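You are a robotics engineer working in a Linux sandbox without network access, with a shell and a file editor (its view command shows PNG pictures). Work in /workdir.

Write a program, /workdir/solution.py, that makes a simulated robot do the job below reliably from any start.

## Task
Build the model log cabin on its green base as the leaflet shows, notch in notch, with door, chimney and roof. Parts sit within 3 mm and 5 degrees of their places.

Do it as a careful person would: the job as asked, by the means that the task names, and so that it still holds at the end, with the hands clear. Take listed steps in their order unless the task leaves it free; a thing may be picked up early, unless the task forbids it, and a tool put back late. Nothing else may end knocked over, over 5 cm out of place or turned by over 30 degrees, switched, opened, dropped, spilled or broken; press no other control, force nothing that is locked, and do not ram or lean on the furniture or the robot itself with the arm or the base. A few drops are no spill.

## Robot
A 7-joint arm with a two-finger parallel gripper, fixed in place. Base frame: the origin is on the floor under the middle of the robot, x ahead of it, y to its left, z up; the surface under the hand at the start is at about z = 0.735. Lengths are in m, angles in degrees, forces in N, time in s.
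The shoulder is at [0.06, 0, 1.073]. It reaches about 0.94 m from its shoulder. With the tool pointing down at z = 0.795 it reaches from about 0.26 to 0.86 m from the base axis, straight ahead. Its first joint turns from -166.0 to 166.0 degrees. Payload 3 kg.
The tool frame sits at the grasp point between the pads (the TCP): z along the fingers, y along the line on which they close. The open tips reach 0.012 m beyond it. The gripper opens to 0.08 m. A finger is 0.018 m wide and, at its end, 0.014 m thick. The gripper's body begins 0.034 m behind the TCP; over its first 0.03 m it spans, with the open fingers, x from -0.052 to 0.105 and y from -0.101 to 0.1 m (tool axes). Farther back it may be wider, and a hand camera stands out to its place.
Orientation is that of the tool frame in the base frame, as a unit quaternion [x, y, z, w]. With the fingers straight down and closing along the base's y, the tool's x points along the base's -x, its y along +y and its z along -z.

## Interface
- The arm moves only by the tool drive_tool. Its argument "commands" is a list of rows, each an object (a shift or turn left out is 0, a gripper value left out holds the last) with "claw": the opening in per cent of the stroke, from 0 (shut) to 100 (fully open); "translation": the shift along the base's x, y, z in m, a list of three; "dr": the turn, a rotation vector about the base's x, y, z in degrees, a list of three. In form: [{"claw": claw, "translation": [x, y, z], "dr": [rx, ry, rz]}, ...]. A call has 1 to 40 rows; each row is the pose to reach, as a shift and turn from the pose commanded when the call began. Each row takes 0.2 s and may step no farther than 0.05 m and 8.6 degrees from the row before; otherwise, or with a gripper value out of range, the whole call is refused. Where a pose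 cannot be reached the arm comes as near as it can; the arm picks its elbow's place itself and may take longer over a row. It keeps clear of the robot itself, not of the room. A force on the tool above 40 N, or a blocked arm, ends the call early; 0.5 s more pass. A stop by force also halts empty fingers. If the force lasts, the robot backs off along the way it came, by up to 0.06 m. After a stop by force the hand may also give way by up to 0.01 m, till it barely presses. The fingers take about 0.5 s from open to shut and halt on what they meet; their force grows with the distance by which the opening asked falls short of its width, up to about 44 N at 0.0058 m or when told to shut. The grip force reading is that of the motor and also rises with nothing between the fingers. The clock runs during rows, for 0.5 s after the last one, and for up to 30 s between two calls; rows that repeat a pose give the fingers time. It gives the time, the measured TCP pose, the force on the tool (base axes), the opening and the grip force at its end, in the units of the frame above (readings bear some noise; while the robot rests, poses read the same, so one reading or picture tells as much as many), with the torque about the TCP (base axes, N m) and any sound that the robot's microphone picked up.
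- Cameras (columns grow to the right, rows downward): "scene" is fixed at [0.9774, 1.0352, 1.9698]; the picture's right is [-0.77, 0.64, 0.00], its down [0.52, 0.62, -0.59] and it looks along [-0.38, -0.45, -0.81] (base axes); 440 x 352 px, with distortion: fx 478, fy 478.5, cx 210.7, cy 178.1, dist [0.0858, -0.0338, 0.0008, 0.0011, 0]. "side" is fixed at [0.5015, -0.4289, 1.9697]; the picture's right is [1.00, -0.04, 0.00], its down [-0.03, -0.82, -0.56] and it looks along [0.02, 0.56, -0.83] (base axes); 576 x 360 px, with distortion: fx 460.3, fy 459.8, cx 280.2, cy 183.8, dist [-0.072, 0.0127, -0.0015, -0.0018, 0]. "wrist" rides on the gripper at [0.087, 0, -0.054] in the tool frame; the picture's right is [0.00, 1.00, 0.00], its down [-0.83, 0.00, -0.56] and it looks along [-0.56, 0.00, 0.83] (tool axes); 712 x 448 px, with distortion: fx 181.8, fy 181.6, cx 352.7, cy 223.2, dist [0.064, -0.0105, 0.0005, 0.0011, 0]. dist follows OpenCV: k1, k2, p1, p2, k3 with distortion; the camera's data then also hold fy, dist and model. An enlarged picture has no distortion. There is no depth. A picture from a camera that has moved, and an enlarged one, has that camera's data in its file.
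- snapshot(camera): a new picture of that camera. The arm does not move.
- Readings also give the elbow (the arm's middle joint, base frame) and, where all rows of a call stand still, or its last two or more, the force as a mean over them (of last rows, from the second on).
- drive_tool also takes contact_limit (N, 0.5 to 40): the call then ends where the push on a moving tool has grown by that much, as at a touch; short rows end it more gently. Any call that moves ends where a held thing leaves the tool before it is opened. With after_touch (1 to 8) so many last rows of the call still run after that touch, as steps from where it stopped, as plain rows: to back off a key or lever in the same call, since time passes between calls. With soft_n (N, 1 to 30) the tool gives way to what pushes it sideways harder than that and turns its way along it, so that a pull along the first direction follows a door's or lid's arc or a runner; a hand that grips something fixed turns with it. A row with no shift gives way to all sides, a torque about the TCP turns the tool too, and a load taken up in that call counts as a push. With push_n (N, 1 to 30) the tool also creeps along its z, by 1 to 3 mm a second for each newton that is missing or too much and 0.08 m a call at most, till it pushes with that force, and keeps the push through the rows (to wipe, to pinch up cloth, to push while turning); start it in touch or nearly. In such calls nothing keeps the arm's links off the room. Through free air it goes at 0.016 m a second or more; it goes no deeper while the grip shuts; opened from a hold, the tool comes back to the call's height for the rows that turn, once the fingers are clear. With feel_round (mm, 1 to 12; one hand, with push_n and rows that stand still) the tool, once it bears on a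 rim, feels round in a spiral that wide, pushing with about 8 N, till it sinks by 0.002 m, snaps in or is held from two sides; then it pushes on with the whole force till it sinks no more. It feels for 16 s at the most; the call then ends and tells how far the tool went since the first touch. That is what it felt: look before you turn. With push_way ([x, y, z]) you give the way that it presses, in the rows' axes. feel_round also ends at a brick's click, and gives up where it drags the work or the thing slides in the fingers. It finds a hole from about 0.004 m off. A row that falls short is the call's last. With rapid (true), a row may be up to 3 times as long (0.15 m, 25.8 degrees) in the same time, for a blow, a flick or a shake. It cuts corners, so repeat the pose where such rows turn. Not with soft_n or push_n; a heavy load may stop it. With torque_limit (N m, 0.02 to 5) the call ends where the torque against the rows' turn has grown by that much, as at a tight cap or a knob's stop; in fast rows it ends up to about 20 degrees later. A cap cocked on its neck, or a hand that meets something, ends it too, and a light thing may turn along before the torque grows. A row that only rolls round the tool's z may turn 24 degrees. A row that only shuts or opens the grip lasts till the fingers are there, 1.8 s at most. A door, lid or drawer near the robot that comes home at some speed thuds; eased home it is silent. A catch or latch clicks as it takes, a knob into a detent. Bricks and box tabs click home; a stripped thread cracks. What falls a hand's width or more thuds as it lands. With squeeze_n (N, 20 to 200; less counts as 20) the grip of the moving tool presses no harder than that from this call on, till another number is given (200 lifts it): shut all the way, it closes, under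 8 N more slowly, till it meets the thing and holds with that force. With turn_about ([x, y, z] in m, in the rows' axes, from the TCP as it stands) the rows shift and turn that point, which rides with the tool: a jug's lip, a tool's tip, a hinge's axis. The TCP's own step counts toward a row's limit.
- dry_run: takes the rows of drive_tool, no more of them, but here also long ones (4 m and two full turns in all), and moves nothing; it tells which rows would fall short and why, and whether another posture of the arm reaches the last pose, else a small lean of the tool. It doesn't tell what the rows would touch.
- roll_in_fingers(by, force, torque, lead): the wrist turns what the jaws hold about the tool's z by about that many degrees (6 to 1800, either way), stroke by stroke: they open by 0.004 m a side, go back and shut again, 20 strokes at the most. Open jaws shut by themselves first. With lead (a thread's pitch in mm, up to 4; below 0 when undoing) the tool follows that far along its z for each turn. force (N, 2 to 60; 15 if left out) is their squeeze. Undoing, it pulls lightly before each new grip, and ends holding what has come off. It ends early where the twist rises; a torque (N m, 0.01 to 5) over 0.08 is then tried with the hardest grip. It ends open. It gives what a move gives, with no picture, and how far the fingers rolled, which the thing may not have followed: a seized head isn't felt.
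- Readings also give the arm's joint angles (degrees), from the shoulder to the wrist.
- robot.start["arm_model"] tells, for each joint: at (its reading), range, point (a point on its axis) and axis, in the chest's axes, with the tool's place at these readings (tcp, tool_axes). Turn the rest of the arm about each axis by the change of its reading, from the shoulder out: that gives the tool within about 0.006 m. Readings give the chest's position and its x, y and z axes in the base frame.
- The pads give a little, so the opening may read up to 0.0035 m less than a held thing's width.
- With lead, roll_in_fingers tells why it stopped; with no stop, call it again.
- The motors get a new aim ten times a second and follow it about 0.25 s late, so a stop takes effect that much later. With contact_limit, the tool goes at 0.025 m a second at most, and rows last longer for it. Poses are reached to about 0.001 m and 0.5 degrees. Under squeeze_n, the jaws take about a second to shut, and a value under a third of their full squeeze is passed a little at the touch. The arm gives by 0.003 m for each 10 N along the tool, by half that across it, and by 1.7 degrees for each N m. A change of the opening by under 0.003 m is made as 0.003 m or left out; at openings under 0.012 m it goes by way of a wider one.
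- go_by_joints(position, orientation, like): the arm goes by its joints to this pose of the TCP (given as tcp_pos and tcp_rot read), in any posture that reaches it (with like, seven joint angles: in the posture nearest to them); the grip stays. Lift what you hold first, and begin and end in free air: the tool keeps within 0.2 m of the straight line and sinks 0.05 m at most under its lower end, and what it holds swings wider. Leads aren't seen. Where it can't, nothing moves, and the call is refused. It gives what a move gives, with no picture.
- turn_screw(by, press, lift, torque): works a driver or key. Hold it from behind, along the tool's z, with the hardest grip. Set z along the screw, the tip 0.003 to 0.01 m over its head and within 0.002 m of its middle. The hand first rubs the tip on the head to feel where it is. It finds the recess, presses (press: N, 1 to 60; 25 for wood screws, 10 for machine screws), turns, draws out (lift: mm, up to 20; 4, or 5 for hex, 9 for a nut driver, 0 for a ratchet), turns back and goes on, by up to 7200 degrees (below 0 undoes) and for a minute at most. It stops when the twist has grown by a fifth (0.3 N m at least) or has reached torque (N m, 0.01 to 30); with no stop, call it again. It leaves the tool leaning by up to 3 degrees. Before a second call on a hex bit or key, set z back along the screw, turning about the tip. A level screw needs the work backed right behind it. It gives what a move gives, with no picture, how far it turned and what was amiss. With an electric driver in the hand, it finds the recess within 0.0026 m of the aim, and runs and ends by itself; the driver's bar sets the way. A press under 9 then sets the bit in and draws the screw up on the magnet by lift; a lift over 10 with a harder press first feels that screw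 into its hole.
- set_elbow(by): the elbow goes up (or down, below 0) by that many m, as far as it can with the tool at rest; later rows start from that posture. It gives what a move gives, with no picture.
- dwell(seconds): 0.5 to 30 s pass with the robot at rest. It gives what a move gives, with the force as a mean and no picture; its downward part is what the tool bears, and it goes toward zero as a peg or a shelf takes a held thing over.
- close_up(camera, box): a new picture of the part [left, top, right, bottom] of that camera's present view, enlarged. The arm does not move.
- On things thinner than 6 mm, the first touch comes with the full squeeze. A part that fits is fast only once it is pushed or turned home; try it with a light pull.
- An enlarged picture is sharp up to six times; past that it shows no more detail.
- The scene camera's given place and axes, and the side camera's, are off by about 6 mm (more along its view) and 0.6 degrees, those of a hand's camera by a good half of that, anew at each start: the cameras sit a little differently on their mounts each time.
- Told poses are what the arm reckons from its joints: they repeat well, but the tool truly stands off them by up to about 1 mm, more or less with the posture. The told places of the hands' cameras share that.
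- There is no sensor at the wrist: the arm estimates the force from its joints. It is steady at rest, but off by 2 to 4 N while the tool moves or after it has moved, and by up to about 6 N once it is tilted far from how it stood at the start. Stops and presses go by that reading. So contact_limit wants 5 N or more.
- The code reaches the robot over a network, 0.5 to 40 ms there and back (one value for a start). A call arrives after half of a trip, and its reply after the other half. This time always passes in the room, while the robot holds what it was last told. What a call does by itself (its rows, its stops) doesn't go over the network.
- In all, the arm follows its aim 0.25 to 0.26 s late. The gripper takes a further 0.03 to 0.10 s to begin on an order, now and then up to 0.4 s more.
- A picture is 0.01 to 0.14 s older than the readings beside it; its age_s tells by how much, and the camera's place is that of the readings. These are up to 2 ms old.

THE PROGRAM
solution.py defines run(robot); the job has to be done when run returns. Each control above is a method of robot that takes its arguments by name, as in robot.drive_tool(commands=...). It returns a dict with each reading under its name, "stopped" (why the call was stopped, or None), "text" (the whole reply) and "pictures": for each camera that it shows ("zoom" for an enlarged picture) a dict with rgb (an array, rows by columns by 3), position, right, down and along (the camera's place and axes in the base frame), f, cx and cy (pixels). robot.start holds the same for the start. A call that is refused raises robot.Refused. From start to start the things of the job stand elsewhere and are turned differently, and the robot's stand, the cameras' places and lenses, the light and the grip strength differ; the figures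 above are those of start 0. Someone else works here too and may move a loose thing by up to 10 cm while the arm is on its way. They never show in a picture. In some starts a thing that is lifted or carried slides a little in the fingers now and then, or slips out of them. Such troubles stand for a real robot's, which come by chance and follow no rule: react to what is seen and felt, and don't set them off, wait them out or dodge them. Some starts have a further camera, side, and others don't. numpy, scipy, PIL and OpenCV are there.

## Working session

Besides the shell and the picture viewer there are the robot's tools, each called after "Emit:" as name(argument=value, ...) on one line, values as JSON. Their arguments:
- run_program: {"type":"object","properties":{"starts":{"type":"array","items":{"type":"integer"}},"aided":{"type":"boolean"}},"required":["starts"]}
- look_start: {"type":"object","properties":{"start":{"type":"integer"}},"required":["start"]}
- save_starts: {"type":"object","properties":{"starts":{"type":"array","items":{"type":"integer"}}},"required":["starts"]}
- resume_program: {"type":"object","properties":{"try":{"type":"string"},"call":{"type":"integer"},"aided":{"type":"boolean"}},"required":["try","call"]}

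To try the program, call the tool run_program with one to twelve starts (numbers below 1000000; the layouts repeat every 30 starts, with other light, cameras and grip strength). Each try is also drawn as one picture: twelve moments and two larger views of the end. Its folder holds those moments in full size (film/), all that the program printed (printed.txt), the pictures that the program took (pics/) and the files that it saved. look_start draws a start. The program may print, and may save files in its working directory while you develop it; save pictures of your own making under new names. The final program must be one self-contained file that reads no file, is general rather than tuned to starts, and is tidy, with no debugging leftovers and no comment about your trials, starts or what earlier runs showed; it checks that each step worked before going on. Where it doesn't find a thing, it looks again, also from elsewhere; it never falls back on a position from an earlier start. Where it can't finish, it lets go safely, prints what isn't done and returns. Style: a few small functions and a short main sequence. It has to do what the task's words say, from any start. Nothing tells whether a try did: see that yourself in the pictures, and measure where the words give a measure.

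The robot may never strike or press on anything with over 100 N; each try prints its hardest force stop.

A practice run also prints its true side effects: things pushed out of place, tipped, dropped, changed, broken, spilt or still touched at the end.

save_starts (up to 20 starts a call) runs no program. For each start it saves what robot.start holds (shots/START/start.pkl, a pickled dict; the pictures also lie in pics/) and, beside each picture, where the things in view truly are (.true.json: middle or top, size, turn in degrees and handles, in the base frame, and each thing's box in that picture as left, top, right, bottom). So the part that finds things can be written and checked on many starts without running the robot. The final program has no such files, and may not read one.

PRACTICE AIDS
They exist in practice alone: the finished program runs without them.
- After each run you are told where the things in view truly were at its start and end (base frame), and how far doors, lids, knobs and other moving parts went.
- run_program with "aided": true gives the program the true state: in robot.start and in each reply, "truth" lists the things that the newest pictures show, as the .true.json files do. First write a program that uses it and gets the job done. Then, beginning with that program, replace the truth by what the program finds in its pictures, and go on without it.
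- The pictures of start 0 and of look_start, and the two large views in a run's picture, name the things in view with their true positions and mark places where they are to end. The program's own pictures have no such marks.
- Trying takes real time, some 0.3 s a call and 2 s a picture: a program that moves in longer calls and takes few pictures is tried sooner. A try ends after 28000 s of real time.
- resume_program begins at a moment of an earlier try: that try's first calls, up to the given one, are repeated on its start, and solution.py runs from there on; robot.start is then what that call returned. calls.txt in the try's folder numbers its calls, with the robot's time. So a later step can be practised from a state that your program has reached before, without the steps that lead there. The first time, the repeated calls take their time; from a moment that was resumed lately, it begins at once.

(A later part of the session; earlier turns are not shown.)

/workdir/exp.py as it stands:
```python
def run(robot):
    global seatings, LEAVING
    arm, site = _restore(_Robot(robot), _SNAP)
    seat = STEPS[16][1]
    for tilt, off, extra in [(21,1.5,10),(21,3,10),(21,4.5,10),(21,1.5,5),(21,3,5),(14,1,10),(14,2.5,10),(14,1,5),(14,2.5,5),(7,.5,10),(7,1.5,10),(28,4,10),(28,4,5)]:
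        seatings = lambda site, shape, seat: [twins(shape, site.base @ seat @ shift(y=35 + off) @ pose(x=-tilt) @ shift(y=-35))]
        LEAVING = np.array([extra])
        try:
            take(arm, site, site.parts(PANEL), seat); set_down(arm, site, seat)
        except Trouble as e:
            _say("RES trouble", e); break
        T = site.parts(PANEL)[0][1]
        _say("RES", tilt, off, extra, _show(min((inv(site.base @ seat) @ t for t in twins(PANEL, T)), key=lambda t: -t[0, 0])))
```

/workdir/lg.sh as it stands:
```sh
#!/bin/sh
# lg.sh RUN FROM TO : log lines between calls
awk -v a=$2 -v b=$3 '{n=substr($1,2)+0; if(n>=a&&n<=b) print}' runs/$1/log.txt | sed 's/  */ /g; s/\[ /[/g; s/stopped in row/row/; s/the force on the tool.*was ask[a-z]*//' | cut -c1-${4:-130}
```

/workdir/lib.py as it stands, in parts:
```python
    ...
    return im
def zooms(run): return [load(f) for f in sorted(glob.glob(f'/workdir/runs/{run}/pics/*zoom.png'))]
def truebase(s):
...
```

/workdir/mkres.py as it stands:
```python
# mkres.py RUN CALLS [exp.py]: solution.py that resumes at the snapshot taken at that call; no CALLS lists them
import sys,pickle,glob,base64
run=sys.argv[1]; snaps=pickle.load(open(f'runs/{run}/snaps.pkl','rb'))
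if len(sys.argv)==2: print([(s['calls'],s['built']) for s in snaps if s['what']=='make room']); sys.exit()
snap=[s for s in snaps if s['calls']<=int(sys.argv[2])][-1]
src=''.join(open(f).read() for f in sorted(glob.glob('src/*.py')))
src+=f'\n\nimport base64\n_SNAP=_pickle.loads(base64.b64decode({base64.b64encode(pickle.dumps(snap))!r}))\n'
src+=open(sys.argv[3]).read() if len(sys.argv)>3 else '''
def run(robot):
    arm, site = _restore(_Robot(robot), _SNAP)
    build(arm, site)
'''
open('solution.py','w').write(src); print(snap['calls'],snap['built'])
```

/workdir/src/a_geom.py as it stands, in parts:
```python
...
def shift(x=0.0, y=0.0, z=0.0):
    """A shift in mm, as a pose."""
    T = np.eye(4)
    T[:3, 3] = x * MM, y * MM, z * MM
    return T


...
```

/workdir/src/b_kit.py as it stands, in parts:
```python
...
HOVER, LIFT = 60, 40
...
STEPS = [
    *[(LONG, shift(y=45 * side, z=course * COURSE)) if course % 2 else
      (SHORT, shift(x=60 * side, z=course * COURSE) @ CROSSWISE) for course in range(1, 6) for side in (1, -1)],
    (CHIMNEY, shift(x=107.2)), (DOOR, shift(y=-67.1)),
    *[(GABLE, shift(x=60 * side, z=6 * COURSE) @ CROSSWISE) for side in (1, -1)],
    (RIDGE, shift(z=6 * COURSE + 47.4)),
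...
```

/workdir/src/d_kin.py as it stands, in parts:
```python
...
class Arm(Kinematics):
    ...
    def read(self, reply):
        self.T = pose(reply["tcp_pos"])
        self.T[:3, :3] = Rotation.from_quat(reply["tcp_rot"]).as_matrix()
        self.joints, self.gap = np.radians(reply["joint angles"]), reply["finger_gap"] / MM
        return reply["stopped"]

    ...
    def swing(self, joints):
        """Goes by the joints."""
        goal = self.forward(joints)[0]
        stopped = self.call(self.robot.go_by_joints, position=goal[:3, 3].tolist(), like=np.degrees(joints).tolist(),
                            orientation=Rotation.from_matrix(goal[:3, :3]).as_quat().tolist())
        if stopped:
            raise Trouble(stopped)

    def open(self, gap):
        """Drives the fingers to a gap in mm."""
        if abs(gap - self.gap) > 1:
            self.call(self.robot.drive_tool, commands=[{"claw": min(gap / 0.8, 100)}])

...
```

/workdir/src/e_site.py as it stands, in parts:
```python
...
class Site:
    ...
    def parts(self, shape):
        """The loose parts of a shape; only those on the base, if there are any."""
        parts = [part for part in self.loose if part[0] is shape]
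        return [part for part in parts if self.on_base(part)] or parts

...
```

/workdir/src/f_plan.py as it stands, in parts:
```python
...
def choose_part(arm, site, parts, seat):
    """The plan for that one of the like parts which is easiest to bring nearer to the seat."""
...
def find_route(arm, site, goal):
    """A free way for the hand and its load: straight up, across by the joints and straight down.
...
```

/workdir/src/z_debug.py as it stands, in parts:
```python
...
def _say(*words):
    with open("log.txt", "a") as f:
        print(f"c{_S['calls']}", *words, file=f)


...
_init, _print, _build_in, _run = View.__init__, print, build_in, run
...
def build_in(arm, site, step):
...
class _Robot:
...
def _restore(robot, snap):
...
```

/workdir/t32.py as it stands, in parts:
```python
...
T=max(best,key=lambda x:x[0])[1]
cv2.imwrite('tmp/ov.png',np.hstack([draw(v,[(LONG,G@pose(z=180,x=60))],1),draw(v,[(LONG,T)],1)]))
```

Emit:
resume_program(try="028_start29", call=335, aided=true)

```text
start 29: the program ran to its end; ended at 464 s after 5 calls; force stops 0; side effects: none; picture: runs/032_start29/film.png
truly, at the start (base frame, m): model cabin base middle [0.528, -0.137, 0.759], turned -90.0 degrees; long toy log middle [0.294, 0.015, 0.747], turned 84.0 degrees; long toy log middle [0.408, 0.105, 0.756], turned -90.0 degrees; short toy log middle [0.358, -0.375, 0.756], turned -90.0 degrees; short toy log middle [0.408, -0.375, 0.756], turned -90.0 degrees; long toy log middle [0.458, 0.105, 0.756], turned -90.0 degrees; long toy log middle [0.508, 0.105, 0.756], turned -90.0 degrees; short toy log middle [0.458, -0.375, 0.756], turned -90.0 degrees; short toy log middle [0.508, -0.375, 0.756], turned -90.0 degrees; long toy log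 middle [0.558, 0.105, 0.756], turned -90.0 degrees; long toy log middle [0.663, 0.203, 0.747], turned -89.0 degrees; toy gable middle [0.558, -0.375, 0.775], turned -90.0 degrees; toy roof panel middle [0.462, 0.343, 0.748], turned 12.0 degrees; toy gable middle [0.601, -0.41, 0.775], turned 86.0 degrees; toy roof panel middle [0.375, -0.569, 0.753], turned 135.0 degrees; toy ridge pole middle [0.368, -0.135, 0.752], turned -90.0 degrees
truly, at the end (base frame, m): model cabin base middle [0.528, -0.137, 0.759], turned -90.0 degrees; long toy log middle [0.483, -0.123, 0.823], turned 90.0 degrees; long toy log middle [0.573, -0.123, 0.774], turned -90.0 degrees; short toy log middle [0.529, -0.183, 0.787], turned 0.0 degrees; short toy log middle [0.528, -0.063, 0.787], turned 0.0 degrees; long toy log middle [0.573, -0.123, 0.799], turned -90.0 degrees; long toy log middle [0.483, -0.123, 0.774], turned -90.0 degrees; short toy log middle [0.528, -0.183, 0.811], turned -180.0 degrees; short toy log middle [0.527, -0.063, 0.811], turned 180.0 degrees; long toy log middle [0.483, -0.123, 0.799], turned -90.0 degrees; long toy log middle [0.573, -0.123, 0.823], turned -89.0 degrees; toy gable middle [0.603, -0.375, 0.754], turned -90.0 degrees; toy roof panel middle [0.462, 0.343, 0.748], turned 12.0 degrees; toy gable middle [0.666, -0.414, 0.745], turned 88.0 degrees; toy roof panel middle [0.375, -0.569, 0.753], turned 135.0 degrees; toy ridge pole middle [0.394, 0.134, 0.752], turned -90.0 degrees
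[-16.   1.  -2. 152.   1.  29. -19.] [ 0.4595 -0.1246  0.874 ]
[ 0.4595 -0.1246  0.874 ] [[-16.0, 1.0, -2.0, 152.0, 1.0, 29.0, -19.0], [-17.0, -14.0, 0.0, 169.0, 1.0, 26.0, -19.0], [-34.0, 5.0, 0.0, 147.0, 1.0, 28.0, -125.0], [-34.0, 25.0, 0.0, 116.0, 1.0, 39.0, -125.0]]
```

```bash
cd /workdir && cat runs/032_start29/log.txt runs/032_start29/moves.txt | cut -c1-220
```

```text
c336 [-16.   1.  -2. 152.   1.  29. -19.] [ 0.4595 -0.1246  0.874 ]
c336 [ 0.4595 -0.1246  0.874 ] [[-16.0, 1.0, -2.0, 152.0, 1.0, 29.0, -19.0], [-17.0, -14.0, 0.0, 169.0, 1.0, 26.0, -19.0], [-34.0, 5.0, 0.0, 147.0, 1.0, 28.0, -125.0], [-34.0, 25.0, 0.0, 116.0, 1.0, 39.0, -125.0]]
c336 drive 456.6 [-15.5, 1.0, -1.9, 151.8, 1.3, 29.0, -18.7] [] [0.4595, -0.1246, 0.874] [-0.1, 0.3, -1.3] 0.0306
c337 go_by 458.2 [-15.7, -13.8, -2.0, 169.5, 0.2, 25.8, -17.9] [-17.0, -14.0, 0.0, 169.0, 1.0, 26.0, -19.0] [0.3654, -0.0951, 0.874] [-0.1, 0.0, -0.5] 0.0306
c338 go_by 461.4 [-27.1, 5.1, -7.0, 146.9, 2.2, 27.8, -126.1] [-34.0, 5.0, 0.0, 147.0, 1.0, 28.0, -125.0] [0.4332, -0.2547, 0.8735] [0.3, 0.7, 0.4] 0.0306
c339 go_by 462.9 [-34.4, 24.6, 0.0, 116.1, 0.6, 39.2, -124.9] [-34.0, 25.0, 0.0, 116.0, 1.0, 39.0, -125.0] [0.5572, -0.3399, 0.8746] [-1.2, 0.4, 0.2] 0.0306
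c340 drive 463.8 [-34.5, 27.8, 0.2, 116.3, 0.4, 35.4, -125.2] [] [0.5576, -0.3386, 0.8452] [-0.4, 0.1, -0.8] 0.0306
```

```bash
cd /workdir && cat > tmp/exp1.py <<'E'
def run(robot):
    arm, site = _restore(_Robot(robot), _SNAP)
    def tell(r): _print([(t["centre"], t.get("tilt")) for t in r.get("truth", []) if "gable" in t["name"]])
    tell(robot.snapshot(camera="scene"))
    shape, seat = STEPS[12]
    plan = choose_part(arm, site, site.parts(shape), seat)
    arm.open(plan.gap)
    up, corners = find_route(arm, site, plan.tool @ shift(z=-HOVER))
    for c in corners[1:]:
        arm.swing(c)
        tell(robot.snapshot(camera="scene"))
E
python mkres.py 028_start29 335 tmp/exp1.py
```

```text
335 12
```

Emit:
resume_program(try="028_start29", call=335, aided=true)

```text
start 29: the program ran to its end; ended at 463 s after 8 calls; force stops 0; side effects: none; picture: runs/033_start29/film.png
truly, at the start (base frame, m): model cabin base middle [0.528, -0.137, 0.759], turned -90.0 degrees; long toy log middle [0.294, 0.015, 0.747], turned 84.0 degrees; long toy log middle [0.408, 0.105, 0.756], turned -90.0 degrees; short toy log middle [0.358, -0.375, 0.756], turned -90.0 degrees; short toy log middle [0.408, -0.375, 0.756], turned -90.0 degrees; long toy log middle [0.458, 0.105, 0.756], turned -90.0 degrees; long toy log middle [0.508, 0.105, 0.756], turned -90.0 degrees; short toy log middle [0.458, -0.375, 0.756], turned -90.0 degrees; short toy log middle [0.508, -0.375, 0.756], turned -90.0 degrees; long toy log middle [0.558, 0.105, 0.756], turned -90.0 degrees; long toy log middle [0.663, 0.203, 0.747], turned -89.0 degrees; toy gable middle [0.558, -0.375, 0.775], turned -90.0 degrees; toy roof panel middle [0.462, 0.343, 0.748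], turned 12.0 degrees; toy gable middle [0.601, -0.41, 0.775], turned 86.0 degrees; toy roof panel middle [0.375, -0.569, 0.753], turned 135.0 degrees; toy ridge pole middle [0.368, -0.135, 0.752], turned -90.0 degrees
truly, at the end (base frame, m): model cabin base middle [0.528, -0.137, 0.759], turned -90.0 degrees; long toy log middle [0.483, -0.123, 0.823], turned 90.0 degrees; long toy log middle [0.573, -0.123, 0.774], turned -90.0 degrees; short toy log middle [0.529, -0.183, 0.787], turned 0.0 degrees; short toy log middle [0.528, -0.063, 0.787], turned 0.0 degrees; long toy log middle [0.573, -0.123, 0.799], turned -90.0 degrees; long toy log middle [0.483, -0.123, 0.774], turned -90.0 degrees; short toy log middle [0.528, -0.183, 0.811], turned -180.0 degrees; short toy log middle [0.527, -0.063, 0.811], turned 180.0 degrees; long toy log middle [0.483, -0.123, 0.799], turned -90.0 degrees; long toy log middle [0.573, -0.123, 0.823], turned -89.0 degrees; toy gable middle [0.603, -0.375, 0.754], turned -90.0 degrees; toy roof panel middle [0.462, 0.343, 0.748], turned 12.0 degrees; toy gable middle [0.666, -0.414, 0.745], turned 88.0 degrees; toy roof panel middle [0.375, -0.569, 0.753], turned 135.0 degrees; toy ridge pole middle [0.394, 0.134, 0.752], turned -90.0 degrees
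[([0.603, -0.375, 0.754], 96), ([0.666, -0.414, 0.745], 96)]
[([0.603, -0.375, 0.754], 96), ([0.666, -0.414, 0.745], 96)]
[([0.603, -0.375, 0.754], 96), ([0.666, -0.414, 0.745], 96)]
[([0.603, -0.375, 0.754], 96), ([0.666, -0.414, 0.745], 96)]
```

```bash
cd /workdir && python mkres.py 028_start29; cat > tmp/exp1.py <<'E'
def run(robot):
    class R(_Robot):
        def __getattr__(self, name):
            f = _Robot.__getattr__(self, name)
            def call(**k):
                r = f(**k)
                if name != "close_up":
                    t = self._r.snapshot(camera="scene")["truth"]
                    _say(name, r["tcp_pos"], [(x["centre"], x.get("tilt")) for x in t if "gable" in x["name"]])
                return r
            return call
    arm, site = _restore(R(robot), _SNAP)
    build_in(arm, site, 10)
    build_in(arm, site, 11)
E
python mkres.py 028_start29 293 tmp/exp1.py
```

```text
[(40, 0), (60, 1), (80, 2), (100, 3), (120, 4), (146, 5), (184, 6), (206, 7), (227, 8), (273, 9), (293, 10), (314, 11), (335, 12)]
293 10
```

Emit:
resume_program(try="028_start29", call=293, aided=true)

```text
start 29: the program ran to its end; ended at 459 s after 89 calls; force stops 0; side effects: none; picture: runs/034_start29/film.png
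truly, at the start (base frame, m): model cabin base middle [0.528, -0.137, 0.759], turned -90.0 degrees; long toy log middle [0.294, 0.015, 0.747], turned 84.0 degrees; long toy log middle [0.408, 0.105, 0.756], turned -90.0 degrees; short toy log middle [0.358, -0.375, 0.756], turned -90.0 degrees; short toy log middle [0.408, -0.375, 0.756], turned -90.0 degrees; long toy log middle [0.458, 0.105, 0.756], turned -90.0 degrees; long toy log middle [0.508, 0.105, 0.756], turned -90.0 degrees; short toy log middle [0.458, -0.375, 0.756], turned -90.0 degrees; short toy log middle [0.508, -0.375, 0.756], turned -90.0 degrees; long toy log middle [0.558, 0.105, 0.756], turned -90.0 degrees; long toy log middle [0.663, 0.203, 0.747], turned -89.0 degrees; toy gable middle [0.558, -0.375, 0.775], turned -90.0 degrees; toy roof panel middle [0.462, 0.343, 0.748], turned 12.0 degrees; toy gable middle [0.601, -0.41, 0.775], turned 86.0 degrees; toy roof panel middle [0.375, -0.569, 0.753], turned 135.0 degrees; toy ridge pole middle [0.368, -0.135, 0.752], turned -90.0 degrees
truly, at the end (base frame, m): model cabin base middle [0.528, -0.137, 0.759], turned -90.0 degrees; long toy log middle [0.483, -0.123, 0.823], turned 90.0 degrees; long toy log middle [0.573, -0.123, 0.774], turned -90.0 degrees; short toy log middle [0.529, -0.183, 0.787], turned 0.0 degrees; short toy log middle [0.528, -0.063, 0.787], turned 0.0 degrees; long toy log middle [0.573, -0.123, 0.799], turned -90.0 degrees; long toy log middle [0.483, -0.123, 0.774], turned -90.0 degrees; short toy log middle [0.528, -0.183, 0.811], turned -180.0 degrees; short toy log middle [0.527, -0.063, 0.811], turned 180.0 degrees; long toy log middle [0.483, -0.123, 0.799], turned -90.0 degrees; long toy log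 middle [0.573, -0.123, 0.823], turned -89.0 degrees; toy gable middle [0.601, -0.375, 0.754], turned -90.0 degrees; toy roof panel middle [0.462, 0.343, 0.748], turned 12.0 degrees; toy gable middle [0.659, -0.415, 0.748], turned 82.0 degrees; toy roof panel middle [0.375, -0.569, 0.753], turned 135.0 degrees; toy ridge pole middle [0.394, 0.134, 0.752], turned -90.0 degrees
Trying again: the chimney does not go down
```

```bash
cd /workdir && grep "drive\|go_by" runs/034_start29/log.txt | cut -c1-150; cat runs/034_start29/moves.txt | cut -c1-110 | head -20
```

```text
c294 drive_tool [0.4943, -0.0693, 0.8885] [([0.558, -0.375, 0.776], 0), ([0.601, -0.41, 0.776], 0)]
c295 drive_tool [0.494, -0.0698, 0.9151] [([0.558, -0.375, 0.776], 0), ([0.601, -0.41, 0.776], 0)]
c296 go_by_joints [0.5973, -0.2869, 0.9261] [([0.558, -0.375, 0.776], 0), ([0.601, -0.41, 0.776], 0)]
c297 go_by_joints [0.5574, -0.5535, 0.9138] [([0.558, -0.375, 0.776], 0), ([0.601, -0.41, 0.776], 0)]
c299 drive_tool [0.5605, -0.5564, 0.8913] [([0.558, -0.375, 0.776], 0), ([0.601, -0.41, 0.776], 0)]
c300 drive_tool [0.5594, -0.5547, 0.8539] [([0.558, -0.375, 0.776], 0), ([0.601, -0.41, 0.776], 0)]
c301 drive_tool [0.5593, -0.5547, 0.854] [([0.558, -0.375, 0.776], 0), ([0.601, -0.41, 0.776], 0)]
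c302 drive_tool [0.559, -0.5547, 0.894] [([0.558, -0.375, 0.776], 0), ([0.601, -0.41, 0.776], 0)]
c304 drive_tool [0.5591, -0.5547, 0.9362] [([0.558, -0.375, 0.776], 0), ([0.601, -0.41, 0.776], 0)]
c305 go_by_joints [0.5789, -0.3936, 0.9457] [([0.558, -0.375, 0.776], 0), ([0.601, -0.41, 0.776], 0)]
c306 go_by_joints [0.5282, -0.2311, 0.9367] [([0.558, -0.375, 0.776], 0), ([0.601, -0.41, 0.776], 0)]
c307 drive_tool [0.5276, -0.2306, 0.8958] [([0.558, -0.375, 0.776], 0), ([0.601, -0.41, 0.776], 0)]
c309 drive_tool [0.5276, -0.2305, 0.8962] [([0.558, -0.375, 0.776], 0), ([0.601, -0.41, 0.776], 0)]
c310   ! drive_tool stopped in row 2: the force on the tool changed by as much as was aske [-1.2, 0.3, -0.9] 0.03 []
c310 drive_tool [0.5281, -0.2312, 0.8806] [([0.558, -0.375, 0.776], 0), ([0.601, -0.41, 0.776], 0)]
c311 drive_tool [0.5281, -0.2312, 0.8805] [([0.558, -0.375, 0.776], 0), ([0.601, -0.41, 0.776], 0)]
c312 drive_tool [0.5277, -0.2312, 0.9209] [([0.558, -0.375, 0.776], 0), ([0.601, -0.41, 0.776], 0)]
c313 go_by_joints [0.5277, -0.2312, 0.9208] [([0.558, -0.375, 0.776], 0), ([0.601, -0.41, 0.776], 0)]
c314 drive_tool [0.5277, -0.2312, 0.8966] [([0.558, -0.375, 0.776], 0), ([0.601, -0.41, 0.776], 0)]
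c316 drive_tool [0.5278, -0.2312, 0.8969] [([0.558, -0.375, 0.776], 0), ([0.601, -0.41, 0.776], 0)]
c317 drive_tool [0.5283, -0.231, 0.877] [([0.558, -0.375, 0.776], 0), ([0.601, -0.41, 0.776], 0)]
c318 drive_tool [0.5283, -0.2308, 0.8721] [([0.558, -0.375, 0.776], 0), ([0.601, -0.41, 0.776], 0)]
c319 drive_tool [0.5284, -0.2307, 0.8709] [([0.558, -0.375, 0.776], 0), ([0.601, -0.41, 0.776], 0)]
c320 drive_tool [0.5279, -0.2305, 0.9314] [([0.558, -0.375, 0.776], 0), ([0.601, -0.41, 0.776], 0)]
c322 drive_tool [0.528, -0.2306, 0.9313] [([0.558, -0.375, 0.776], 0), ([0.601, -0.41, 0.776], 0)]
c323 go_by_joints [0.6098, 0.0006, 0.9324] [([0.558, -0.375, 0.776], 0), ([0.601, -0.41, 0.776], 0)]
c324 go_by_joints [0.5769, 0.2566, 0.9317] [([0.558, -0.375, 0.776], 0), ([0.601, -0.41, 0.776], 0)]
c325 drive_tool [0.5761, 0.2562, 0.8565] [([0.558, -0.375, 0.776], 0), ([0.601, -0.41, 0.776], 0)]
c327 drive_tool [0.5777, 0.2575, 0.8314] [([0.558, -0.375, 0.776], 0), ([0.601, -0.41, 0.776], 0)]
c328 drive_tool [0.5762, 0.2575, 0.7963] [([0.558, -0.375, 0.776], 0), ([0.601, -0.41, 0.776], 0)]
c329 drive_tool [0.5764, 0.2575, 0.7966] [([0.558, -0.375, 0.776], 0), ([0.601, -0.41, 0.776], 0)]
c330 drive_tool [0.5759, 0.2572, 0.8362] [([0.558, -0.375, 0.776], 0), ([0.601, -0.41, 0.776], 0)]
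c332 drive_tool [0.5763, 0.2578, 0.9104] [([0.558, -0.375, 0.776], 0), ([0.601, -0.41, 0.776], 0)]
c333 go_by_joints [0.5573, 0.0407, 0.9149] [([0.558, -0.375, 0.776], 0), ([0.601, -0.41, 0.776], 0)]
c334 go_by_joints [0.4564, -0.1232, 0.9098] [([0.558, -0.375, 0.776], 0), ([0.601, -0.41, 0.776], 0)]
c335 drive_tool [0.4572, -0.1244, 0.8395] [([0.558, -0.375, 0.776], 0), ([0.601, -0.41, 0.776], 0)]
c337 drive_tool [0.458, -0.1233, 0.8398] [([0.558, -0.375, 0.776], 0), ([0.601, -0.41, 0.776], 0)]
c338 drive_tool [0.4577, -0.1241, 0.8215] [([0.558, -0.375, 0.776], 0), ([0.601, -0.41, 0.776], 0)]
c339 drive_tool [0.4577, -0.1229, 0.8149] [([0.558, -0.375, 0.776], 1), ([0.601, -0.41, 0.776], 1)]
c340 drive_tool [0.4569, -0.1231, 0.8133] [([0.596, -0.375, 0.759], 81), ([0.655, -0.414, 0.75], 102)]
c341 drive_tool [0.458, -0.1236, 0.8738] [([0.601, -0.375, 0.754], 96), ([0.659, -0.415, 0.748], 101)]
c294 drive 403.4 [-3.1, 4.3, -2.0, 142.7, -22.8, 43.3, -78.7] [] [0.4943, -0.0693, 0.8885] [-1.0, 0.5, -1.0] 0
c295 drive 404.4 [-3.0, 0.7, -1.8, 142.3, -21.4, 47.1, -80.5] [] [0.494, -0.0698, 0.9151] [-0.8, 0.1, -1.7] 0.
c296 go_by 406.7 [-26.2, 21.6, -0.3, 111.1, -9.5, 50.3, -77.4] [-26.0, 22.0, -0.0, 111.0, -10.0, 50.0, -77.0] 
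c297 go_by 408.3 [-48.4, 42.3, 0.0, 80.2, 2.3, 53.4, -73.8] [-49.0, 42.0, 0.0, 80.0, 2.0, 53.0, -74.0] [0.5574
c299 drive 410.2 [-47.0, 47.3, -1.4, 74.0, 1.2, 58.4, -70.0] [] [0.5605, -0.5564, 0.8913] [-0.7, 0.2, -0.5] 0.
c300 drive 412.3 [-47.3, 50.1, -1.1, 74.7, 1.7, 54.9, -70.3] [] [0.5594, -0.5547, 0.8539] [-1.0, 0.8, -0.6] 0.
c301 drive 413.7 [-47.3, 50.1, -1.1, 74.8, 1.7, 54.9, -70.3] [] [0.5593, -0.5547, 0.854] [-1.5, 1.1, 0.2] 0.03
c302 drive 414.9 [-47.3, 46.7, -1.2, 74.7, 1.6, 58.5, -70.3] [] [0.559, -0.5547, 0.894] [-0.8, 0.1, -1.6] 0.03
c304 drive 416.3 [-47.3, 43.7, -1.2, 73.4, 1.5, 62.7, -70.2] [] [0.5591, -0.5547, 0.9362] [0.2, 0.4, -1.3] 0.0
c305 go_by 417.9 [-36.0, 25.1, -1.4, 103.0, 1.1, 51.5, -48.6] [-37.0, 25.0, -0.0, 103.0, 0.0, 52.0, -48.0] [0.
c306 go_by 419.4 [-26.7, 6.6, 0.4, 132.1, 0.1, 41.1, -26.7] [-26.0, 7.0, 0.0, 132.0, 0.0, 41.0, -26.0] [0.5282
c307 drive 420.5 [-26.5, 11.2, 0.2, 133.2, 0.1, 35.4, -26.2] [] [0.5276, -0.2306, 0.8958] [-0.6, 0.6, -0.5] 0.
c309 drive 422.3 [-26.4, 11.0, 0.2, 133.6, -0.1, 34.8, -26.5] [] [0.5276, -0.2305, 0.8962] [-0.3, 0.0, -1.8] 0
c310 drive 423.8 [-26.7, 13.0, 0.3, 133.7, 0.7, 32.5, -27.2] [] [0.5281, -0.2312, 0.8806] [-1.2, 0.3, -0.9] 0.
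c311 drive 424.7 [-26.7, 13.1, 0.3, 133.7, 0.7, 32.5, -27.3] [] [0.5281, -0.2312, 0.8805] [-1.2, 0.3, -0.9] 0.
c312 drive 425.8 [-26.6, 8.1, 0.2, 133.1, 0.7, 38.1, -27.2] [] [0.5277, -0.2312, 0.9209] [-0.7, 0.2, -1.6] 0.0
c313 go_by 426.6 [-26.6, 8.1, 0.2, 133.1, 0.7, 38.1, -27.2] [-26.0, 8.0, 0.0, 133.0, 0.0, 38.0, -27.0] [0.5277
c314 drive 427.5 [-26.2, 11.0, -0.1, 133.5, -0.3, 34.9, -26.1] [] [0.5277, -0.2312, 0.8966] [-0.5, 0.4, -1.2] 
c316 drive 428.8 [-26.2, 11.0, 0.0, 133.5, -0.2, 35.0, -26.1] [] [0.5278, -0.2312, 0.8969] [-0.5, 0.4, -1.1] 0
c317 drive 430.3 [-26.5, 13.7, 0.2, 133.3, 0.8, 32.9, -27.0] [] [0.5283, -0.231, 0.877] [-0.3, 0.3, -2.1] 0.03
```

```bash
cd /workdir && tail -6 runs/034_start29/moves.txt | cut -c1-160; tail -14 runs/034_start29/calls.txt | tr '\n' ';'; grep -v "drive\|go_by" runs/034_start29/log.txt | cut -c1-150; ./lg.sh 028_start17 280 296; ./lg.sh 028_start22 298 314
```

```text
c335 drive 452.8 [-17.7, 6.7, 0.2, 152.1, -0.9, 22.9, -16.9] [] [0.4572, -0.1244, 0.8395] [-0.5, 0.3, -0.6] 0.0393
c337 drive 454.4 [-17.5, 6.7, 0.3, 152.0, -1.0, 22.9, -16.7] [] [0.458, -0.1233, 0.8398] [-0.2, -0.5, -0.9] 0.0393
c338 drive 455.9 [-17.6, 9.9, 0.2, 152.2, -1.4, 19.0, -16.8] [] [0.4577, -0.1241, 0.8215] [2.3, 1.1, 0.5] 0.0393
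c339 drive 457.4 [-17.6, 11.1, 0.4, 152.0, -1.0, 18.0, -16.9] [] [0.4577, -0.1229, 0.8149] [2.9, 0.3, 0.9] 0.0393
c340 drive 458.3 [-17.9, 11.4, 0.6, 151.7, -0.5, 18.5, -17.4] [] [0.4569, -0.1231, 0.8133] [-0.3, 0.1, -0.2] 0.0503
c341 drive 459.4 [-17.8, 0.8, 0.6, 152.3, -0.1, 28.6, -17.8] [] [0.458, -0.1236, 0.8738] [-1.2, -0.7, -1.0] 0.0503
369 452.8 s drive_tool;370 452.8 s snapshot;371 452.8 s close_up;372 454.4 s drive_tool;373 454.4 s snapshot;374 455.9 s drive_tool;375 455.9 s snapshot;376 457.4 s drive_tool;377 457.4 s snapshot;378 458.3 s drive_tool;379 458.3 s snapshot;380 459.4 s drive_tool;381 459.4 s snapshot;382 459.4 s close_up;c298 sight chimney 0.78 [432.   30.8 -17.    0.2  -0.   21.3]  pic0
c298 take chimney 0.27 [ 432.    30.3   92.  -180.     0.2  -68.7] [ -0.  -0. 109. 180.   0. -90.] 
c303 load chimney 0.76 [431.   30.3  23.    0.2   0.   21.3] [-0.6  0.6 -0.5  0.   0.3 -0. ] pic1
c308 load chimney 0.69 [106.8  -1.1  24.8  -0.4   0.1  -0.3] [-0.1  0.1  0.  -0.1  0.3 -0. ] pic2
c308 base  0.49 [ 0.3 -0.5  0.5 -0.  -0.   0.1] [ 0.3 -0.5  0.5 -0.  -0.   0.1] pic2
c310 down chimney stopped in row 2: the force on the tool  [107.2   0.5   9.6   0.2   0.2   0.3] [-0.5 -0.1 -9.1 -0.2 -0.2 -0.2] 
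c310 Trying again: the chimney does not go down
c315 load chimney 0.69 [108.3  -0.6  25.5  -0.1  -0.3  -0.1] [ 0.2 -0.1  0.1 -0.  -0.1  0. ] pic3
c315 base  0.48 [ 0.4 -0.3  0.3 -0.  -0.   0.1] [ 0.1  0.2 -0.2 -0.  -0.  -0. ] pic3
c318 down chimney None [107.3  -0.2   1.   -0.2   0.1   0.4] [-0.3  0.2 -0.7 -0.1  0.2 -0.3] 
c321 base  0.5 [ 0.2 -0.2  0.  -0.  -0.   0.1] [-0.2  0.1 -0.3 -0.  -0.  -0. ] pic4
c321 seated chimney 0.75 [107.5  -1.3   1.   -0.3  -0.1   0. ] [ 0.1 -1.2  1.  -0.3 -0.1 -0. ] pic4
c326 sight door 0.79 [-380.2   53.2  -18.3   -0.1    0.   180. ]  pic5
c326 take door 0.37 [-380.2   49.1   33.7 -180.     0.1  -90. ] [ -0.   4.  52. 180.   0.  90.] 
c331 load door 0.7 [-380.5   54.2   21.6   -1.8    0.1  180. ] [-0.3  0.6  0.2  0.2 -1.7  0.1] pic6
c336 load door 0.62 [  1.  -67.6  25.1   0.3  -0.  179.7] [ 0.4 -0.1 -0.3  0.   0.2  0.3] pic7
c336 base  0.4 [-0.   0.   0.2 -0.  -0.   0. ] [-0.2  0.3  0.2  0.  -0.  -0. ] pic7
c339 down door None [  -0.5  -66.7    0.5   -0.2    0.1 -180. ] [-0.2  0.6 -0.3  0.1 -0.2 -0. ] 
c342 base  0.41 [-0.   0.1  0.2  0.  -0.   0. ] [-0.   0.  -0.1  0.  -0.  -0. ] pic8
c342 seated door 0.79 [  -0.7  -68.7    0.7    0.7    0.  -179.8] [0.6 1.7 0.6 0.7 0.  0.2] pic8
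c281 down chimney None [107.3 -0.7 1.4 0.3 -0.1 180. ] [0.4 0.1 -1.4 -0.3 -0.1 0. ] 
c284 base 0.45 [-0. 0. 1.1 -0. 0. -0.1] [0. 0. 1. 0. 0. -0.1] pic65
c284 seated chimney 0.8 [107.8 -0.6 1.9 -0. 0.1 179.9] [-0.6 0.4 0.8 -0. 0.1 0. ] pic65
c289 sight door 0.73 [-380. 52.5 -18.7 0.4 -0.1 -179.9] pic66
c289 take door 0.41 [-379.9 48.9 33.4 179.9 -0.4 -89.9] [-0. 4. 52. 180. 0. 90.] 
c293 ! drive_tool row 3: the held thing left the tool; the commanded pose is [1.0, 2.9, -1.8] 0.0 []
c293 Trying again: the door slipped out of the fingers
c299 base 0.45 [-0.2 -0.3 -0.5 0. -0. -0. ] [0.4 0.1 0.5 0. 0. -0. ] pic66
c299 seated chimney 0.8 [107.6 -0.3 0.5 0. 0.3 -179.7] [-0.6 -0.1 1. 0. 0.3 0.3] pic66
c304 sight door 0.82 [-380. 52.3 -18.6 0.3 -0. -0. ] pic67
c304 take door 0.38 [-380. 48.1 33.4 -180. 0.3 -90. ] [-0. -4. 52. 180. 0. -90.] 
c309 load door 0.77 [-379.3 53. 21.5 1.7 0.1 -0.1] [0.9 -0.2 -0. -0.3 -1.7 0.2] pic68
c311 ! go_by_joints the held thing left the tool; the commanded pose is now the measured o [0.8, 0.5, 0.8] 0.0 []
c311 Trying again: the door slipped out of the fingers
```

```bash
cd /workdir && cat > tmp/exp1.py <<'E'
def run(robot):
    arm, site = _restore(_Robot(robot), _SNAP)
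    def tell(tag):
        r = robot.snapshot(camera="scene"); d = robot.dwell(seconds=0.5)
        _print(tag, d["tcp_pos"], d["contact_force"], [(x["centre"], x.get("tilt")) for x in r["truth"] if "gable" in x["name"] or "base" in x["name"]])
    tell("start")
    for k in range(9):
        robot.drive_tool(commands=[{"translation": [0, 0, -0.001]}])
        tell(k)
E
python mkres.py 028_start29 314 tmp/exp1.py
```

```text
314 11
```

Emit:
resume_program(try="034_start29", call=375, aided=true)

```text
start 29: the program ran to its end; ended at 472 s after 29 calls; force stops 0; side effects: cabin door is still touched; picture: runs/035_start29/film.png
truly, at the start (base frame, m): model cabin base middle [0.528, -0.137, 0.759], turned -90.0 degrees; long toy log middle [0.294, 0.015, 0.747], turned 84.0 degrees; long toy log middle [0.408, 0.105, 0.756], turned -90.0 degrees; short toy log middle [0.358, -0.375, 0.756], turned -90.0 degrees; short toy log middle [0.408, -0.375, 0.756], turned -90.0 degrees; long toy log middle [0.458, 0.105, 0.756], turned -90.0 degrees; long toy log middle [0.508, 0.105, 0.756], turned -90.0 degrees; short toy log middle [0.458, -0.375, 0.756], turned -90.0 degrees; short toy log middle [0.508, -0.375, 0.756], turned -90.0 degrees; long toy log middle [0.558, 0.105, 0.756], turned -90.0 degrees; long toy log middle [0.663, 0.203, 0.747], turned -89.0 degrees; toy gable middle [0.558, -0.375, 0.775], turned -90.0 degrees; toy roof panel middle [0.462, 0.343, 0.748], turned 12.0 degrees; toy gable middle [0.601, -0.41, 0.775], turned 86.0 degrees; toy roof panel middle [0.375, -0.569, 0.753], turned 135.0 degrees; toy ridge pole middle [0.368, -0.135, 0.752], turned -90.0 degrees
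truly, at the end (base frame, m): model cabin base middle [0.528, -0.137, 0.759], turned -90.0 degrees; long toy log middle [0.483, -0.123, 0.823], turned 90.0 degrees; long toy log middle [0.573, -0.123, 0.774], turned -90.0 degrees; short toy log middle [0.529, -0.183, 0.787], turned 0.0 degrees; short toy log middle [0.528, -0.063, 0.787], turned 0.0 degrees; long toy log middle [0.573, -0.123, 0.799], turned -90.0 degrees; long toy log middle [0.483, -0.123, 0.774], turned -90.0 degrees; short toy log middle [0.528, -0.183, 0.811], turned -180.0 degrees; short toy log middle [0.527, -0.063, 0.811], turned 180.0 degrees; long toy log middle [0.483, -0.123, 0.799], turned -90.0 degrees; long toy log middle [0.573, -0.123, 0.823], turned -89.0 degrees; toy gable middle [0.601, -0.375, 0.754], turned -89.0 degrees; toy roof panel middle [0.462, 0.343, 0.748], turned 12.0 degrees; toy gable middle [0.657, -0.416, 0.749], turned 77.0 degrees; toy roof panel middle [0.375, -0.569, 0.753], turned 135.0 degrees; toy ridge pole middle [0.394, 0.134, 0.752], turned -90.0 degrees
start [0.4576, -0.1238, 0.8215] [2.6, 1.2, 0.4] [([0.528, -0.137, 0.759], 0), ([0.558, -0.375, 0.776], 0), ([0.601, -0.41, 0.776], 0)]
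0 [0.4578, -0.1235, 0.8198] [0.2, 0.8, -0.6] [([0.528, -0.137, 0.759], 0), ([0.56, -0.375, 0.776], 3), ([0.601, -0.41, 0.776], 1)]
1 [0.4576, -0.1239, 0.8188] [1.5, 1.5, 0.1] [([0.528, -0.137, 0.759], 0), ([0.601, -0.375, 0.754], 96), ([0.657, -0.416, 0.749], 103)]
2 [0.4576, -0.1236, 0.8183] [2.4, -1.5, -0.2] [([0.528, -0.137, 0.759], 0), ([0.601, -0.375, 0.754], 96), ([0.657, -0.416, 0.749], 103)]
3 [0.4576, -0.1235, 0.8169] [-0.1, 0.5, -1.7] [([0.528, -0.137, 0.759], 0), ([0.601, -0.375, 0.754], 96), ([0.657, -0.416, 0.749], 103)]
4 [0.4577, -0.1235, 0.8157] [0.0, 0.7, -0.4] [([0.528, -0.137, 0.759], 0), ([0.601, -0.375, 0.754], 96), ([0.657, -0.416, 0.749], 103)]
5 [0.4579, -0.1237, 0.815] [0.4, 0.8, -0.5] [([0.528, -0.137, 0.759], 0), ([0.601, -0.375, 0.754], 96), ([0.657, -0.416, 0.749], 103)]
6 [0.4579, -0.1237, 0.815] [-0.2, 0.7, 2.0] [([0.528, -0.137, 0.759], 0), ([0.601, -0.375, 0.754], 96), ([0.657, -0.416, 0.749], 103)]
7 [0.4582, -0.124, 0.815] [-1.9, 0.5, 5.2] [([0.528, -0.137, 0.759], 0), ([0.601, -0.375, 0.754], 96), ([0.657, -0.416, 0.749], 103)]
8 [0.4582, -0.1239, 0.8149] [-1.1, -0.3, 5.9] [([0.528, -0.137, 0.759], 0), ([0.601, -0.375, 0.754], 96), ([0.657, -0.416, 0.749], 103)]
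```

```bash
cd /workdir; ./lg.sh 028_start17 286 400 | head -20; ./lg.sh 028_start22 304 400 | head; ls runs/028_start17/pics/*zoom.png | sed -n 66,74p; ls runs/028_start22/pics/*zoom.png | sed -n 68,74p; python - <<'E'
exec(open('lib.py').read())
ims=[]
for run,ns in (('028_start17',(68,69,70)),('028_start22',(70,71,72))):
    fs=sorted(glob.glob(f'runs/{run}/pics/*zoom.png'))
    for n in ns:
        im=cv2.imread(fs[n]); s=min(500/im.shape[1],420/im.shape[0]); im=cv2.resize(im,None,fx=s,fy=s,interpolation=cv2.INTER_AREA)
        c=np.zeros((420,500,3),np.uint8); c[:im.shape[0],:im.shape[1]]=im; cv2.putText(c,f'{run[-2:]}:{n}',(5,20),0,.7,(255,255,255),2); ims.append(c)
cv2.imwrite('tmp/ov.png',np.vstack([np.hstack(ims[:3]),np.hstack(ims[3:])]))
E
```

```text
c289 sight door 0.73 [-380. 52.5 -18.7 0.4 -0.1 -179.9] pic66
c289 take door 0.41 [-379.9 48.9 33.4 179.9 -0.4 -89.9] [-0. 4. 52. 180. 0. 90.] 
c293 ! drive_tool row 3: the held thing left the tool; the commanded pose is [1.0, 2.9, -1.8] 0.0 []
c293 Trying again: the door slipped out of the fingers
c313 Trying again: no door is in sight
c337 Trying again: no door is in sight
c361 Trying again: no door can be gripped
c385 Trying again: no door is in sight
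c304 sight door 0.82 [-380. 52.3 -18.6 0.3 -0. -0. ] pic67
c304 take door 0.38 [-380. 48.1 33.4 -180. 0.3 -90. ] [-0. -4. 52. 180. 0. -90.] 
c309 load door 0.77 [-379.3 53. 21.5 1.7 0.1 -0.1] [0.9 -0.2 -0. -0.3 -1.7 0.2] pic68
c311 ! go_by_joints the held thing left the tool; the commanded pose is now the measured o [0.8, 0.5, 0.8] 0.0 []
c311 Trying again: the door slipped out of the fingers
c338 Trying again: no door is in sight
c358 Trying again: no door is in sight
c382 Trying again: no door is in sight
runs/028_start17/pics/319_zoom.png
runs/028_start17/pics/324_zoom.png
runs/028_start17/pics/335_zoom.png
runs/028_start17/pics/337_zoom.png
runs/028_start17/pics/338_zoom.png
runs/028_start17/pics/342_zoom.png
runs/028_start17/pics/343_zoom.png
runs/028_start17/pics/346_zoom.png
runs/028_start17/pics/347_zoom.png
runs/028_start22/pics/339_zoom.png
runs/028_start22/pics/345_zoom.png
runs/028_start22/pics/352_zoom.png
runs/028_start22/pics/354_zoom.png
runs/028_start22/pics/355_zoom.png
runs/028_start22/pics/359_zoom.png
runs/028_start22/pics/360_zoom.png
```

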